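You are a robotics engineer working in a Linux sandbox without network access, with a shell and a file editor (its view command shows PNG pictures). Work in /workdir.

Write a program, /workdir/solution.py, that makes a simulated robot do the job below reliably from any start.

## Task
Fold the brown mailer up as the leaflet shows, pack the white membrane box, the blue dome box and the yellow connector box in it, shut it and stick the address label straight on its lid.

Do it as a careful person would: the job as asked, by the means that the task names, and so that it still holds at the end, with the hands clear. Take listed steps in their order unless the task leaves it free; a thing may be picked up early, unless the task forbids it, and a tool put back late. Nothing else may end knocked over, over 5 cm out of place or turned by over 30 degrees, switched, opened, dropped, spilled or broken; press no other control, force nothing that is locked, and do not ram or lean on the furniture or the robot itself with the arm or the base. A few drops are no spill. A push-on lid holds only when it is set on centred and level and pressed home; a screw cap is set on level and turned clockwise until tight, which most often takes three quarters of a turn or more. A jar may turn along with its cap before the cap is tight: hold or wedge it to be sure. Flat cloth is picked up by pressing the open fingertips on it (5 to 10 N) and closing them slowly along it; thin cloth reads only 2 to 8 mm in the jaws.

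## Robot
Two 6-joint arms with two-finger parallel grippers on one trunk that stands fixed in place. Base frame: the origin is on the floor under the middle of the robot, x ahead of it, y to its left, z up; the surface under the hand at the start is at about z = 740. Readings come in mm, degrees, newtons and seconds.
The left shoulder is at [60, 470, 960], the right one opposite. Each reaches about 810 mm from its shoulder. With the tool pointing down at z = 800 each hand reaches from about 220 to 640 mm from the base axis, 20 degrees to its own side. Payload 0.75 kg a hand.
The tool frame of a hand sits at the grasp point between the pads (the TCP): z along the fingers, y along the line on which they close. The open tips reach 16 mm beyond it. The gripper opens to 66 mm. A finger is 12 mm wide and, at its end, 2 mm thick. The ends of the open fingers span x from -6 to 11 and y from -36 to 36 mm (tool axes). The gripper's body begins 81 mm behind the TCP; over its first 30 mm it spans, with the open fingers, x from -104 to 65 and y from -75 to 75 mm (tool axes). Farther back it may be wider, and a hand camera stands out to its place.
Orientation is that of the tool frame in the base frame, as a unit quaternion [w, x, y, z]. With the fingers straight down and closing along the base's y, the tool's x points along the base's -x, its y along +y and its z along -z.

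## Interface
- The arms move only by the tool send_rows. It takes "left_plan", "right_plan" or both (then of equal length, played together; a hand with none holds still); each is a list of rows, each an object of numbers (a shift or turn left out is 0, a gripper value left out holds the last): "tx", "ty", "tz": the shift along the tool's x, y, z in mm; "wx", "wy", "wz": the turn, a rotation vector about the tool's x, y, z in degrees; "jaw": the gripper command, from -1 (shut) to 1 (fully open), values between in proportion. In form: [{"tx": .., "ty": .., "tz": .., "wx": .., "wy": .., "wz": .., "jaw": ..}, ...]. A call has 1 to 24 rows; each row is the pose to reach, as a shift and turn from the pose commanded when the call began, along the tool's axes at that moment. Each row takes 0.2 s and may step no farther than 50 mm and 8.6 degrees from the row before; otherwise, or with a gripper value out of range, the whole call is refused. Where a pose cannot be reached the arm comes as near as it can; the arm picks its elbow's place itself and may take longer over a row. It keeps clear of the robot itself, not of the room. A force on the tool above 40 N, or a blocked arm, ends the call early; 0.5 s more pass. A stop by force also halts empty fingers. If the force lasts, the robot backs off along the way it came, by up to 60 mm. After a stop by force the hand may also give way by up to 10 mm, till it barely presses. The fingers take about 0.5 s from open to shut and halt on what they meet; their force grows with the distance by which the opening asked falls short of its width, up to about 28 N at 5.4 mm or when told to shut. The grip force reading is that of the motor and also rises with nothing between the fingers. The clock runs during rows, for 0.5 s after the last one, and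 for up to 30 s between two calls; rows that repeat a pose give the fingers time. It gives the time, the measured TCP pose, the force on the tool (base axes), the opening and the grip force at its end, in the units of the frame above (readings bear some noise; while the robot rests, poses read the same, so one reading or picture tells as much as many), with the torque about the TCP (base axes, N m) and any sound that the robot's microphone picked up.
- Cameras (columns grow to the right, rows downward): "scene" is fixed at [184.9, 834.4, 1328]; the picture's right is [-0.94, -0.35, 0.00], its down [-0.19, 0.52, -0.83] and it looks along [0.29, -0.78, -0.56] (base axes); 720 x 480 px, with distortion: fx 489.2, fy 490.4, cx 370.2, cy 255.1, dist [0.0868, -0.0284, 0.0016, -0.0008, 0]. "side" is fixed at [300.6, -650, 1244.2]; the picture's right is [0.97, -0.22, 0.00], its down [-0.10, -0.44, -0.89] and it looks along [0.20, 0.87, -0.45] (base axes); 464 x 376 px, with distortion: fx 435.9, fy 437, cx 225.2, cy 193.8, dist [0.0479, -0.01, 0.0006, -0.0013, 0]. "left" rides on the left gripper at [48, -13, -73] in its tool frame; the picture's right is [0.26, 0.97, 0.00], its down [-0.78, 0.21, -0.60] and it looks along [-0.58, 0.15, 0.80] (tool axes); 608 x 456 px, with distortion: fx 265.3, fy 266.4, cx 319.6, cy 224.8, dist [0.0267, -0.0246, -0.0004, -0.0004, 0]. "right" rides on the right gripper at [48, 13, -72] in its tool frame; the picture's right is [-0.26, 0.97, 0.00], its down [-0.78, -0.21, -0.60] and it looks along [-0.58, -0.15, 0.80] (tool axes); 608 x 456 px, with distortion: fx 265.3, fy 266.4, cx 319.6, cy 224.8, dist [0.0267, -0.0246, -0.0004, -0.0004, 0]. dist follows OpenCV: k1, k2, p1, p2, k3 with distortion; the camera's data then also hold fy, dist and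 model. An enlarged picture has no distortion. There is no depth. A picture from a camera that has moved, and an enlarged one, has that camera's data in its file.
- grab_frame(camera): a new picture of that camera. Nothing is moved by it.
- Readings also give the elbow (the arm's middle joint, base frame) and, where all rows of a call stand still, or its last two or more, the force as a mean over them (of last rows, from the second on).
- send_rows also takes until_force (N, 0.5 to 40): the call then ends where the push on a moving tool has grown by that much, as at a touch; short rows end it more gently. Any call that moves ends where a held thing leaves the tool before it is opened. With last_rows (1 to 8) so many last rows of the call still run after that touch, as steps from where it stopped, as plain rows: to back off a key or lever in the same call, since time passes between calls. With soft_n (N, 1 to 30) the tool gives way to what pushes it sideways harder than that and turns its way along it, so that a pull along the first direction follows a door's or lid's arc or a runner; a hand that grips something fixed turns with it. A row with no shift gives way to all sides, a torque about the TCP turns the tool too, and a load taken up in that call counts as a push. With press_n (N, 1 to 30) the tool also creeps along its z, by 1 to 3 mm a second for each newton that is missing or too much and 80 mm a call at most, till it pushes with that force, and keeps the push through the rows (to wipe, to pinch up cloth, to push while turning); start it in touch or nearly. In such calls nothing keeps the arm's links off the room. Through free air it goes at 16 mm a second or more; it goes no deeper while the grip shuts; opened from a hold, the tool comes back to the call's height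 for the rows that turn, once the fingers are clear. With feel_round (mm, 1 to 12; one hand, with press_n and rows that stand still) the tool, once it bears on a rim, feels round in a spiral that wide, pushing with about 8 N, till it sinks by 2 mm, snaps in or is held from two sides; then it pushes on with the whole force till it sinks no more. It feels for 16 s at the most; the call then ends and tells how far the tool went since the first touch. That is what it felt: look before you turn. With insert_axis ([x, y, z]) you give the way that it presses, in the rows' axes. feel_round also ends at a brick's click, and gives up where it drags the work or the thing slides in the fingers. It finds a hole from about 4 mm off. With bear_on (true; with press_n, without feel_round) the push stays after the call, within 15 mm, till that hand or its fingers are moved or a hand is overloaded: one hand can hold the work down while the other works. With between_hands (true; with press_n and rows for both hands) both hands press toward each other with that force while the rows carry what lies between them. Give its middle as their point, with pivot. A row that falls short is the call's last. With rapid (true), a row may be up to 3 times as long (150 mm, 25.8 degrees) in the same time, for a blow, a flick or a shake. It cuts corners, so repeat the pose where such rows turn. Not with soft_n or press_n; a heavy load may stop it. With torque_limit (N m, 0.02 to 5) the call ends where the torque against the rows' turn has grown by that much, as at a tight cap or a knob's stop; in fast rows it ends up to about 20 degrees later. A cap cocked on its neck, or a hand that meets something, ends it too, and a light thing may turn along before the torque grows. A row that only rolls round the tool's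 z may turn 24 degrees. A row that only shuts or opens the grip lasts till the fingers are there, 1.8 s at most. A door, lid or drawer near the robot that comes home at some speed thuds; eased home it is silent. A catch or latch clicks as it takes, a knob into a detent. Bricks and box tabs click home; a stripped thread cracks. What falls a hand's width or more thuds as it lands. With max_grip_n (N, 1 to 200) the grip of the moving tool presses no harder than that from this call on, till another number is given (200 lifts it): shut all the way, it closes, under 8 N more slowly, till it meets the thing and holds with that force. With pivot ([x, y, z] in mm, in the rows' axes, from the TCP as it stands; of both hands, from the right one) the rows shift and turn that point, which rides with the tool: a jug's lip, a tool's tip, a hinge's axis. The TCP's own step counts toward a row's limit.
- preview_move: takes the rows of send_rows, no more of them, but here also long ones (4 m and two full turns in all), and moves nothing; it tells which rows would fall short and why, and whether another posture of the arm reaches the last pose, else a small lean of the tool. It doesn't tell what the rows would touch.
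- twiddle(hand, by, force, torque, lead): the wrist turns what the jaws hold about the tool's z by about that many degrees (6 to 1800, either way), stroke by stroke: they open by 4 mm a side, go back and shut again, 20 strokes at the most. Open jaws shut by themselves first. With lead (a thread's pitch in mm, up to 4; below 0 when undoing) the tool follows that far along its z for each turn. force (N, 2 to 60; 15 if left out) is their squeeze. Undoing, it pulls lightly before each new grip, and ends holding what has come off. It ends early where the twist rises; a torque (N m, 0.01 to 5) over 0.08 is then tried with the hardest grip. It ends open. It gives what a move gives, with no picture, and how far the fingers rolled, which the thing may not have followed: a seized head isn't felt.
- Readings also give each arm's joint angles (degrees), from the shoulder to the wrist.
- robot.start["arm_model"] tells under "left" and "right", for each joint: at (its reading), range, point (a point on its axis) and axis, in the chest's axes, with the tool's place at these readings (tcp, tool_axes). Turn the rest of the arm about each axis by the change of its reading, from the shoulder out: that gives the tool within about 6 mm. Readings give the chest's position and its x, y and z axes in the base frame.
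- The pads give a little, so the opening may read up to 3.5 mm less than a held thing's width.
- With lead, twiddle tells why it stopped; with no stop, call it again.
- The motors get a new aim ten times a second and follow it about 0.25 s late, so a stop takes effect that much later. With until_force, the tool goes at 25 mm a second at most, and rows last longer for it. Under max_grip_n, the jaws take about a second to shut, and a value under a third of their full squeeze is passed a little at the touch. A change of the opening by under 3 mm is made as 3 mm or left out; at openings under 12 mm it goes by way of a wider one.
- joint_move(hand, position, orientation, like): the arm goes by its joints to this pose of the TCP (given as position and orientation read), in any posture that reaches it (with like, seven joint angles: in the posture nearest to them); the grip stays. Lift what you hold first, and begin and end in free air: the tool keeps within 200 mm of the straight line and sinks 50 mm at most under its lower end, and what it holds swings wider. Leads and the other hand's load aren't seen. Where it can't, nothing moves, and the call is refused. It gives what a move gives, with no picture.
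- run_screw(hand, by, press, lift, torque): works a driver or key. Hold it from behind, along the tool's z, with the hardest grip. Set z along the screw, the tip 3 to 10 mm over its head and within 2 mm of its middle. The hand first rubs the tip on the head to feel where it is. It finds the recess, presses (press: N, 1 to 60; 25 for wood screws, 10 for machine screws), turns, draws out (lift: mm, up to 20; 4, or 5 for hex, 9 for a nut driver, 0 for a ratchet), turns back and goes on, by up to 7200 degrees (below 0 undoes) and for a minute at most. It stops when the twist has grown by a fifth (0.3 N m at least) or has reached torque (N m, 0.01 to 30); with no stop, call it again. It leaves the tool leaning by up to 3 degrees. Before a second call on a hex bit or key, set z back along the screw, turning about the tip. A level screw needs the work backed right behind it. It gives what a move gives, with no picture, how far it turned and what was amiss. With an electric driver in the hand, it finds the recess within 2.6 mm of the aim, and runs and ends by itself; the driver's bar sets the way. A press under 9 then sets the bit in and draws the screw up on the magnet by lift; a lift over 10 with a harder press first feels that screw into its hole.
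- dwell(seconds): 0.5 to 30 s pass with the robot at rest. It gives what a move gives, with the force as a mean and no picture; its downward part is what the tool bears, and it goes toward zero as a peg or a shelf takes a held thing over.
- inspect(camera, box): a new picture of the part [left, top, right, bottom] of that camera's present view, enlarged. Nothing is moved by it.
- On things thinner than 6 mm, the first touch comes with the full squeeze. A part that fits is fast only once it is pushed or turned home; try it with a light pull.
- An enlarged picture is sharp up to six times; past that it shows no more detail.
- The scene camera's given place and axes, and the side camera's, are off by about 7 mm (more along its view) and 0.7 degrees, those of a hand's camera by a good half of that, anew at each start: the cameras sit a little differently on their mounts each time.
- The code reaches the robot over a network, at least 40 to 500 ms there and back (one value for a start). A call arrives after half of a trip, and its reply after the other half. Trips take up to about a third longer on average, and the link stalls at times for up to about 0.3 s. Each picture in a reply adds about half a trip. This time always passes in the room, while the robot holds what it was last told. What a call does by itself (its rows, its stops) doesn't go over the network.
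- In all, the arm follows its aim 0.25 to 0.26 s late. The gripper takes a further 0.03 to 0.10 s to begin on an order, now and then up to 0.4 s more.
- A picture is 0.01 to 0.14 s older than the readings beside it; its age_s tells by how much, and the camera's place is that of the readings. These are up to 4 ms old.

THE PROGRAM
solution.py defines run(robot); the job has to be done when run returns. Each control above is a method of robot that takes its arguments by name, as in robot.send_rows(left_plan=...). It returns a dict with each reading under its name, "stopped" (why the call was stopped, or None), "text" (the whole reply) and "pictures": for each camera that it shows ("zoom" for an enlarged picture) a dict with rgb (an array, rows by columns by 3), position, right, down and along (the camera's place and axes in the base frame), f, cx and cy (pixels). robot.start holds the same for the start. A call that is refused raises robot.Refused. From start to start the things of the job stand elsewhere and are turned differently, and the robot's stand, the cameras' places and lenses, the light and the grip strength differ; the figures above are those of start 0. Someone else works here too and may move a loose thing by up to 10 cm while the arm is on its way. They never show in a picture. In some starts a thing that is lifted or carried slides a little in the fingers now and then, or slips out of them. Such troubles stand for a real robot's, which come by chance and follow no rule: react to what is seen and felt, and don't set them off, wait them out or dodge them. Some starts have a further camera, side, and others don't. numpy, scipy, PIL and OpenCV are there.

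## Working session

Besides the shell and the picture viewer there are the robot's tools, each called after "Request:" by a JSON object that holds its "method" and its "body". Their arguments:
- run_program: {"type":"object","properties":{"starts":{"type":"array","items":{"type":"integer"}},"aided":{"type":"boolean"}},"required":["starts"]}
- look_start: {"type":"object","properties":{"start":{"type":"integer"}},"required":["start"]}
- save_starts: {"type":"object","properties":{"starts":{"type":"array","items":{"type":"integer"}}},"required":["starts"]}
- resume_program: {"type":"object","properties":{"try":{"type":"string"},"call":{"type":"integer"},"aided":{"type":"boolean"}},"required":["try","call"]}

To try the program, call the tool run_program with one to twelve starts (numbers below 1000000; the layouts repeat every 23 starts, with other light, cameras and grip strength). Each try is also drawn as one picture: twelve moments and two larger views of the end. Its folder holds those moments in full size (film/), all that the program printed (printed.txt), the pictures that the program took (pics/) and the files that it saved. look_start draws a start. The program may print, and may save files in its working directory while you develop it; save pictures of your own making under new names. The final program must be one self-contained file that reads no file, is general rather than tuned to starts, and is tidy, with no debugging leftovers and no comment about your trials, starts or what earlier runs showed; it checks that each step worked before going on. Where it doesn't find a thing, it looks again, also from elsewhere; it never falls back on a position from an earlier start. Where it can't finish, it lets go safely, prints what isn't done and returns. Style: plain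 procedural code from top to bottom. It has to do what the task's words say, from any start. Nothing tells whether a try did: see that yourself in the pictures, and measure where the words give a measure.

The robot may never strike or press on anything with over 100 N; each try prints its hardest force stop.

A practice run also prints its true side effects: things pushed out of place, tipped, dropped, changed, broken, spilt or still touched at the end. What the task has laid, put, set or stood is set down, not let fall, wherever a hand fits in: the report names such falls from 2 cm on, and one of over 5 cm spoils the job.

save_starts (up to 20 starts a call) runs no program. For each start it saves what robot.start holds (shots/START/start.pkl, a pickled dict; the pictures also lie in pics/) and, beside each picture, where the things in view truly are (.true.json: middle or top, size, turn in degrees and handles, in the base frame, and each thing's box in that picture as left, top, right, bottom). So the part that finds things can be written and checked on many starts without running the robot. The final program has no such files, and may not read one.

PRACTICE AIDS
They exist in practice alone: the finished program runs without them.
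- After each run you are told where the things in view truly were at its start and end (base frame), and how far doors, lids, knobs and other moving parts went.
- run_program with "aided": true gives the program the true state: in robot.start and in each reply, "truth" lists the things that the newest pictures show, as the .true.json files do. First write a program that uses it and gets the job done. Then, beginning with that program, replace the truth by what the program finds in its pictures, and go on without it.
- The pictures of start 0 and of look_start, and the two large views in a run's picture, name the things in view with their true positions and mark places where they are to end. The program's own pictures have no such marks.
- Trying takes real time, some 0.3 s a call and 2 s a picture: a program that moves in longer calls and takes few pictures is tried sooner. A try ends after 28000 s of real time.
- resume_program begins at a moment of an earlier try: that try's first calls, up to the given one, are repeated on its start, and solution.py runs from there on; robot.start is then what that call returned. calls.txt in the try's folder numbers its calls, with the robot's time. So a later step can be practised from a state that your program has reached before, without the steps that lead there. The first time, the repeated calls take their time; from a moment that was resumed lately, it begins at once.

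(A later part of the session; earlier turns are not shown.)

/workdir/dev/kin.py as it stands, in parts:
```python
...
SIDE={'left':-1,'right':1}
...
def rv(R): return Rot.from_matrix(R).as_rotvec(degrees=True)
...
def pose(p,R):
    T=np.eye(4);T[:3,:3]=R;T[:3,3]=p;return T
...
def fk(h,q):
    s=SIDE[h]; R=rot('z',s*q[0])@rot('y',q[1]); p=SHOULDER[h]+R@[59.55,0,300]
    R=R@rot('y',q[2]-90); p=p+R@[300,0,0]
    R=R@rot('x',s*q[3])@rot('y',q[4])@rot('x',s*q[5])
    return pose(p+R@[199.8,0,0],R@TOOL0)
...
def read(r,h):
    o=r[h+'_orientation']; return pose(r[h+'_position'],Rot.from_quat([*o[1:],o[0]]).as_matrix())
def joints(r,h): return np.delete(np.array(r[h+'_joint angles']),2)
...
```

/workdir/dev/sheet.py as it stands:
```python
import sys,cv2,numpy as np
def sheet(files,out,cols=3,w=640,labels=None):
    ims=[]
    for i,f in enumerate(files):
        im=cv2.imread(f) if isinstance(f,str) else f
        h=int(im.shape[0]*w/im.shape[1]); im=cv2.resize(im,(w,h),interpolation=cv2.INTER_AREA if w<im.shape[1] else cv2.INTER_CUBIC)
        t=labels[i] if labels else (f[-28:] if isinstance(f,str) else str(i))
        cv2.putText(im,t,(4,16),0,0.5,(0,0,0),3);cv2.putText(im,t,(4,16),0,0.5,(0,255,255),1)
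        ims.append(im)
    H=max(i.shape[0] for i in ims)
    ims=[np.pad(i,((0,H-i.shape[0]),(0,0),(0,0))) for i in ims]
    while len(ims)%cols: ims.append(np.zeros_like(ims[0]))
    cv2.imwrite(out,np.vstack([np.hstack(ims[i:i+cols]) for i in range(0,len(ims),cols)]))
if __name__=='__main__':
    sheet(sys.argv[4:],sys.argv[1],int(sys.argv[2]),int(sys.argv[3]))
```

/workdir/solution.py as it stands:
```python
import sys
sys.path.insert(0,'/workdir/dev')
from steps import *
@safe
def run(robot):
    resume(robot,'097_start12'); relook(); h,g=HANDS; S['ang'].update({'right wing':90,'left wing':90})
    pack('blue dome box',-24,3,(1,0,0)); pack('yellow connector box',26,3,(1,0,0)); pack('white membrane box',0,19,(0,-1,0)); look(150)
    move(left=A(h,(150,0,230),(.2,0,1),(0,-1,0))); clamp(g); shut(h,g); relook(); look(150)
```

View /workdir/tmp/a.png

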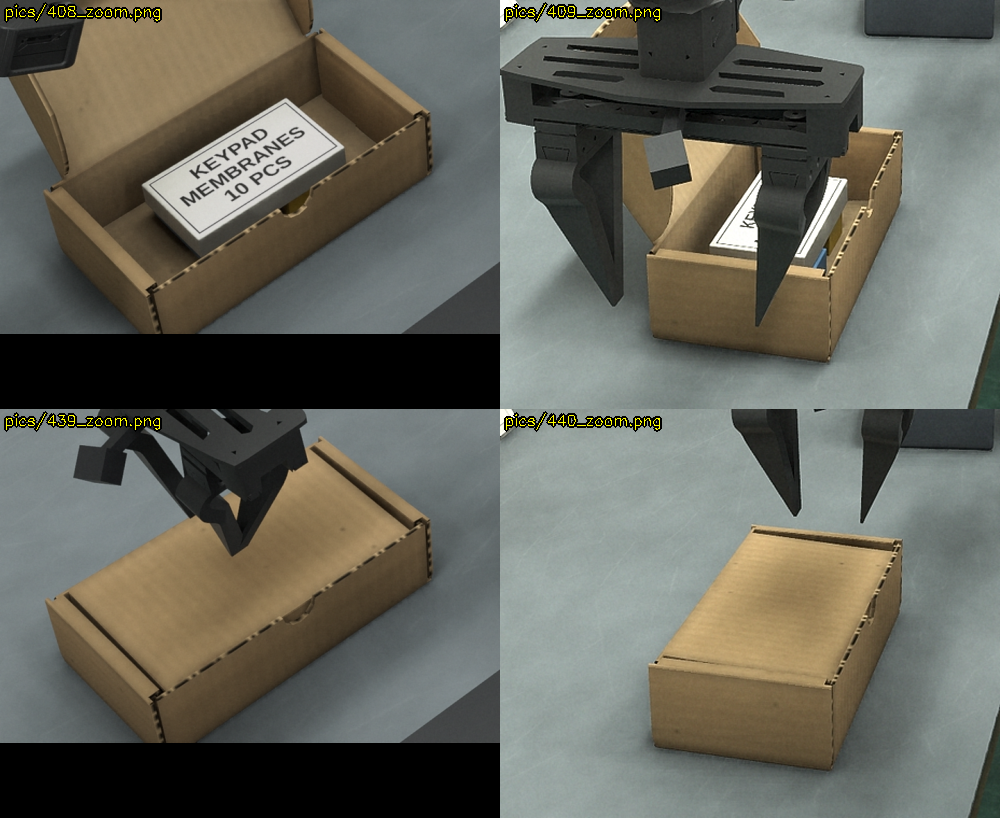

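```bash
cd /workdir && cp dev/steps.py dev/steps_098.py && python3 dev/sheet.py tmp/a.png 4 400 $(for s in 0 1 2 3 4 5 6 7 8 9 10 11 13 15 17 19; do ls shots/$s/pics/*scene.png; done); ls shots/0/pics; python3 -c "
import pickle
for s in range(12):
    d=pickle.load(open(f'shots/{s}/start.pkl','rb')); print(s,{k:(v['rgb'].shape[:2],round(v['f']),[round(x) for x in v['position']]) for k,v in d['pictures'].items()})
print({k:(type(v),v if k!='rgb' else v.dtype) for k,v in d['pictures']['left'].items()}); print(list(d))"
```

```text
000_left.json
000_left.png
000_left.true.json
000_right.json
000_right.png
000_right.true.json
000_scene.json
000_scene.png
000_scene.true.json
000_side.json
000_side.png
000_side.true.json
0 {'scene': ((480, 720), 489, [185, 834, 1328]), 'right': ((456, 608), 265, [240, 19, 1108]), 'left': ((456, 608), 265, [343, 317, 1137]), 'side': ((376, 464), 436, [301, -650, 1244])}
1 {'scene': ((480, 720), 661, [252, -714, 1402]), 'right': ((456, 608), 265, [324, -176, 1068]), 'left': ((456, 608), 265, [339, 145, 1052]), 'side': ((376, 464), 518, [92, 717, 1070])}
2 {'scene': ((480, 720), 636, [132, -453, 1575]), 'right': ((456, 608), 265, [356, -209, 1048]), 'left': ((456, 608), 265, [273, 138, 1118]), 'side': ((376, 464), 460, [123, 754, 1175])}
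3 {'scene': ((480, 720), 480, [212, 762, 1444]), 'right': ((456, 608), 265, [239, 16, 1020]), 'left': ((456, 608), 265, [273, 300, 1132]), 'side': ((376, 464), 518, [-163, 1474, 1566])}
4 {'scene': ((480, 720), 580, [-30, 469, 1565]), 'right': ((456, 608), 265, [303, -31, 1087]), 'left': ((456, 608), 265, [363, 327, 1049]), 'side': ((376, 464), 518, [-61, 1127, 1245])}
5 {'scene': ((480, 720), 487, [775, 410, 1582]), 'right': ((456, 608), 265, [238, -22, 1119]), 'left': ((456, 608), 265, [304, 211, 1145]), 'side': ((376, 464), 504, [76, 816, 1100])}
6 {'scene': ((480, 720), 670, [59, -1392, 1808]), 'right': ((456, 608), 265, [291, -86, 1073]), 'left': ((456, 608), 265, [314, 195, 1075]), 'side': ((376, 464), 442, [183, -866, 1210])}
7 {'scene': ((480, 720), 474, [739, -468, 1641]), 'right': ((456, 608), 265, [287, -98, 1074]), 'left': ((456, 608), 265, [322, 181, 1083]), 'side': ((376, 464), 500, [216, -897, 1192])}
8 {'scene': ((480, 720), 670, [-24, 1037, 1537]), 'right': ((456, 608), 265, [238, -22, 1113]), 'left': ((456, 608), 265, [253, 330, 1152]), 'side': ((376, 464), 518, [175, -700, 1138])}
9 {'scene': ((480, 720), 603, [394, -821, 1409]), 'right': ((456, 608), 265, [336, -146, 1054]), 'left': ((456, 608), 265, [262, 160, 1142]), 'side': ((376, 464), 506, [78, 774, 1092])}
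10 {'scene': ((480, 720), 670, [181, -745, 1355]), 'right': ((456, 608), 265, [279, -117, 1067]), 'left': ((456, 608), 265, [304, 211, 1143]), 'side': ((376, 464), 518, [72, 868, 1065])}
11 {'scene': ((480, 720), 506, [259, 780, 1389]), 'right': ((456, 608), 265, [290, -86, 1076]), 'left': ((456, 608), 265, [396, 286, 1048]), 'side': ((376, 464), 518, [20, 1530, 1489])}
{'position': (<class 'numpy.ndarray'>, array([ 396.1,  286.1, 1047.7])), 'right': (<class 'numpy.ndarray'>, array([-0.2515,  0.9678,  0.0089])), 'down': (<class 'numpy.ndarray'>, array([0.7843, 0.1984, 0.5879])), 'along': (<class 'numpy.ndarray'>, array([ 0.5672,  0.1549, -0.8089])), 'f': (<class 'float'>, 265.3), 'cx': (<class 'float'>, 319.6), 'cy': (<class 'float'>, 224.8), 'fy': (<class 'float'>, 266.4), 'dist': (<class 'numpy.ndarray'>, array([ 0.0267, -0.0246, -0.0004, -0.0004,  0.    ])), 'model': (<class 'str'>, 'radial'), 'age_s': (<class 'float'>, 0.082), 'rgb': (<class 'numpy.ndarray'>, dtype('uint8'))}
['stopped', 'text', 't', 'left_position', 'left_orientation', 'left_contact_force', 'left_moment', 'left_gripper_width', 'left_grip_force', 'left_joint angles', 'left_elbow', 'right_position', 'right_orientation', 'right_contact_force', 'right_moment', 'right_gripper_width', 'right_grip_force', 'right_joint angles', 'right_elbow', 'chest position', 'chest axes', 'pictures', 'arm_model']
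```

View /workdir/tmp/a.png

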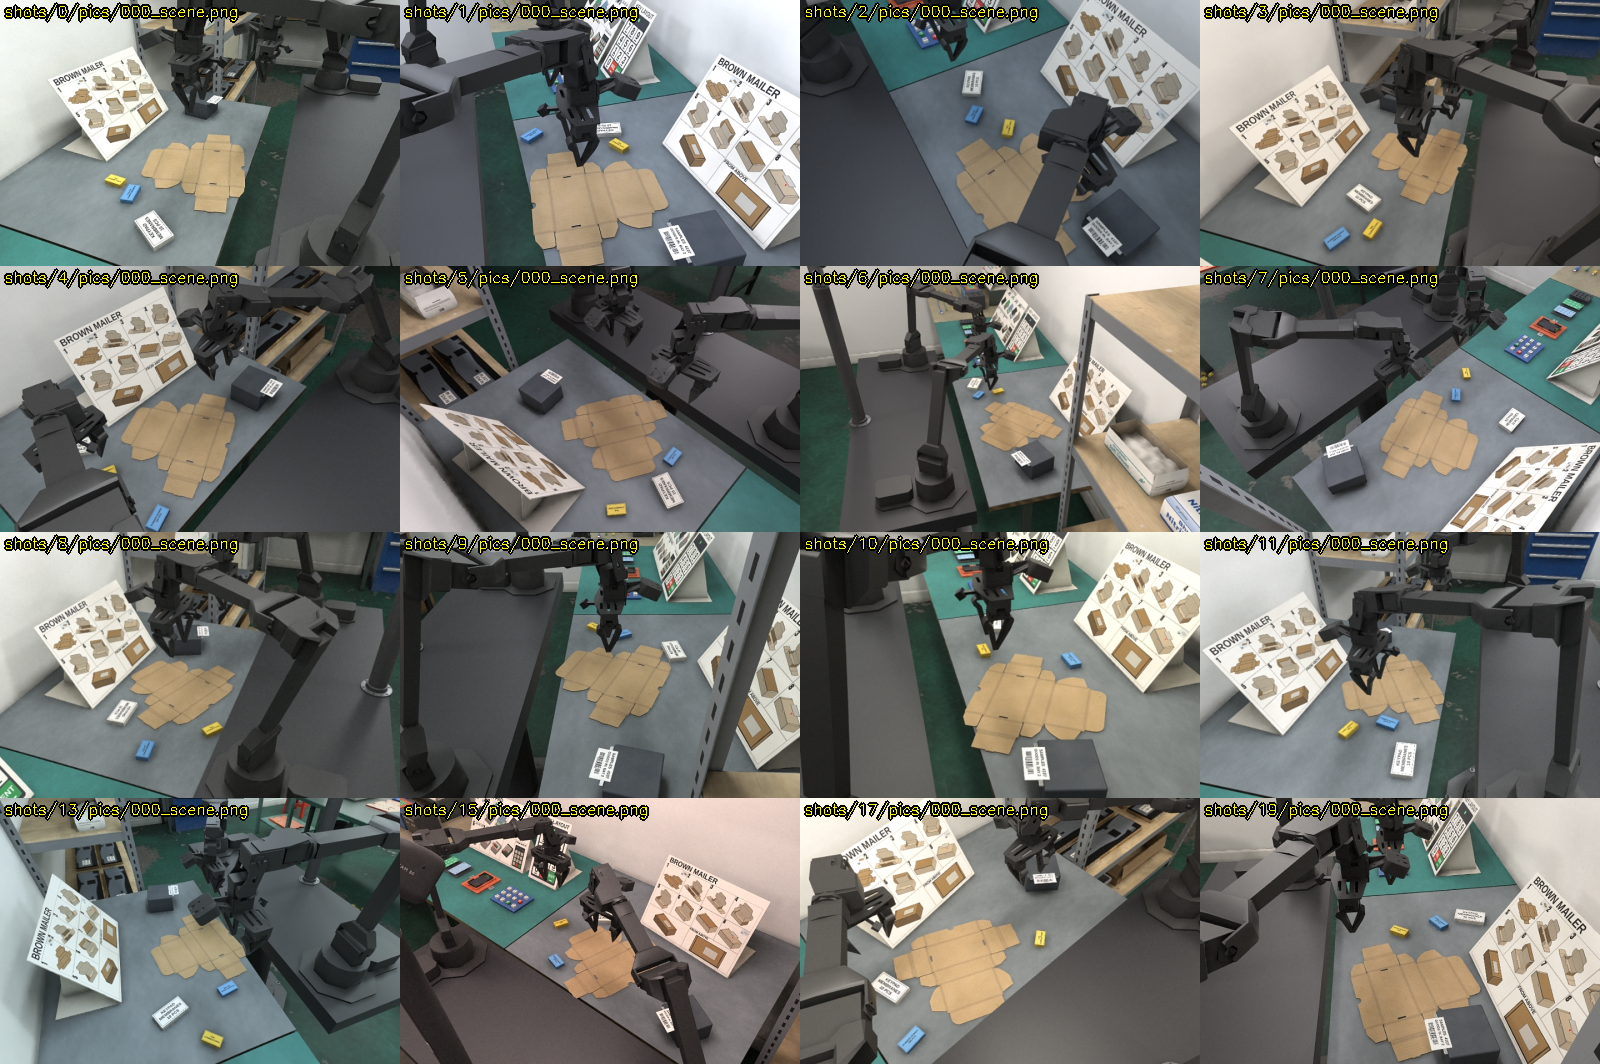

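```bash
cd /workdir && python3 dev/sheet.py tmp/a.png 4 380 $(for s in 0 2 5 13; do ls shots/$s/pics/*left.png shots/$s/pics/*right.png; done); python3 - <<'E'
import sys,pickle; sys.path.insert(0,'/workdir/dev')
from kin import *
np.set_printoptions(suppress=True,precision=3)
for s in (0,5):
  d=pickle.load(open(f'/workdir/shots/{s}/start.pkl','rb'))
  for h in SIDE:
    p=d['pictures'][h]; C=pose(p['position'],np.c_[p['right'],p['down'],p['along']]); X=np.linalg.inv(fk(h,joints(d,h)))@C; print(s,h,X[:3,3],rv(X[:3,:3]),(np.linalg.inv(fk(h,joints(d,h)))@read(d,h))[:3,3],d[h+'_joint angles'],d[h+'_orientation'])
E
```

```text
0 left [ 47.692 -13.487 -71.498] [-31.171 -23.853  72.333] [0.266 0.37  0.028] [23.0, 0.2, 0.0, 88.9, -0.1, 91.7, 22.8] [-0.006, 0.001, 1.0, 0.004]
0 right [ 49.198  12.621 -72.672] [-25.66  -33.279 100.83 ] [0.209 0.131 0.078] [64.3, 42.2, 0.0, 29.9, 0.1, 108.9, 64.0] [-0.004, -0.003, 1.0, -0.007]
5 left [ 48.934 -13.399 -71.015] [-31.128 -23.9    72.485] [-0.014  0.188  0.46 ] [40.1, 4.8, 0.0, 81.4, -0.1, 94.4, 39.9] [-0.004, 0.001, 1.0, 0.004]
5 right [ 48.697  13.896 -72.716] [-25.717 -33.419 100.886] [-0.019  0.17   0.11 ] [62.5, 28.8, 0.0, 51.3, 0.0, 100.9, 62.2] [-0.003, -0.003, 1.0, -0.008]
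```

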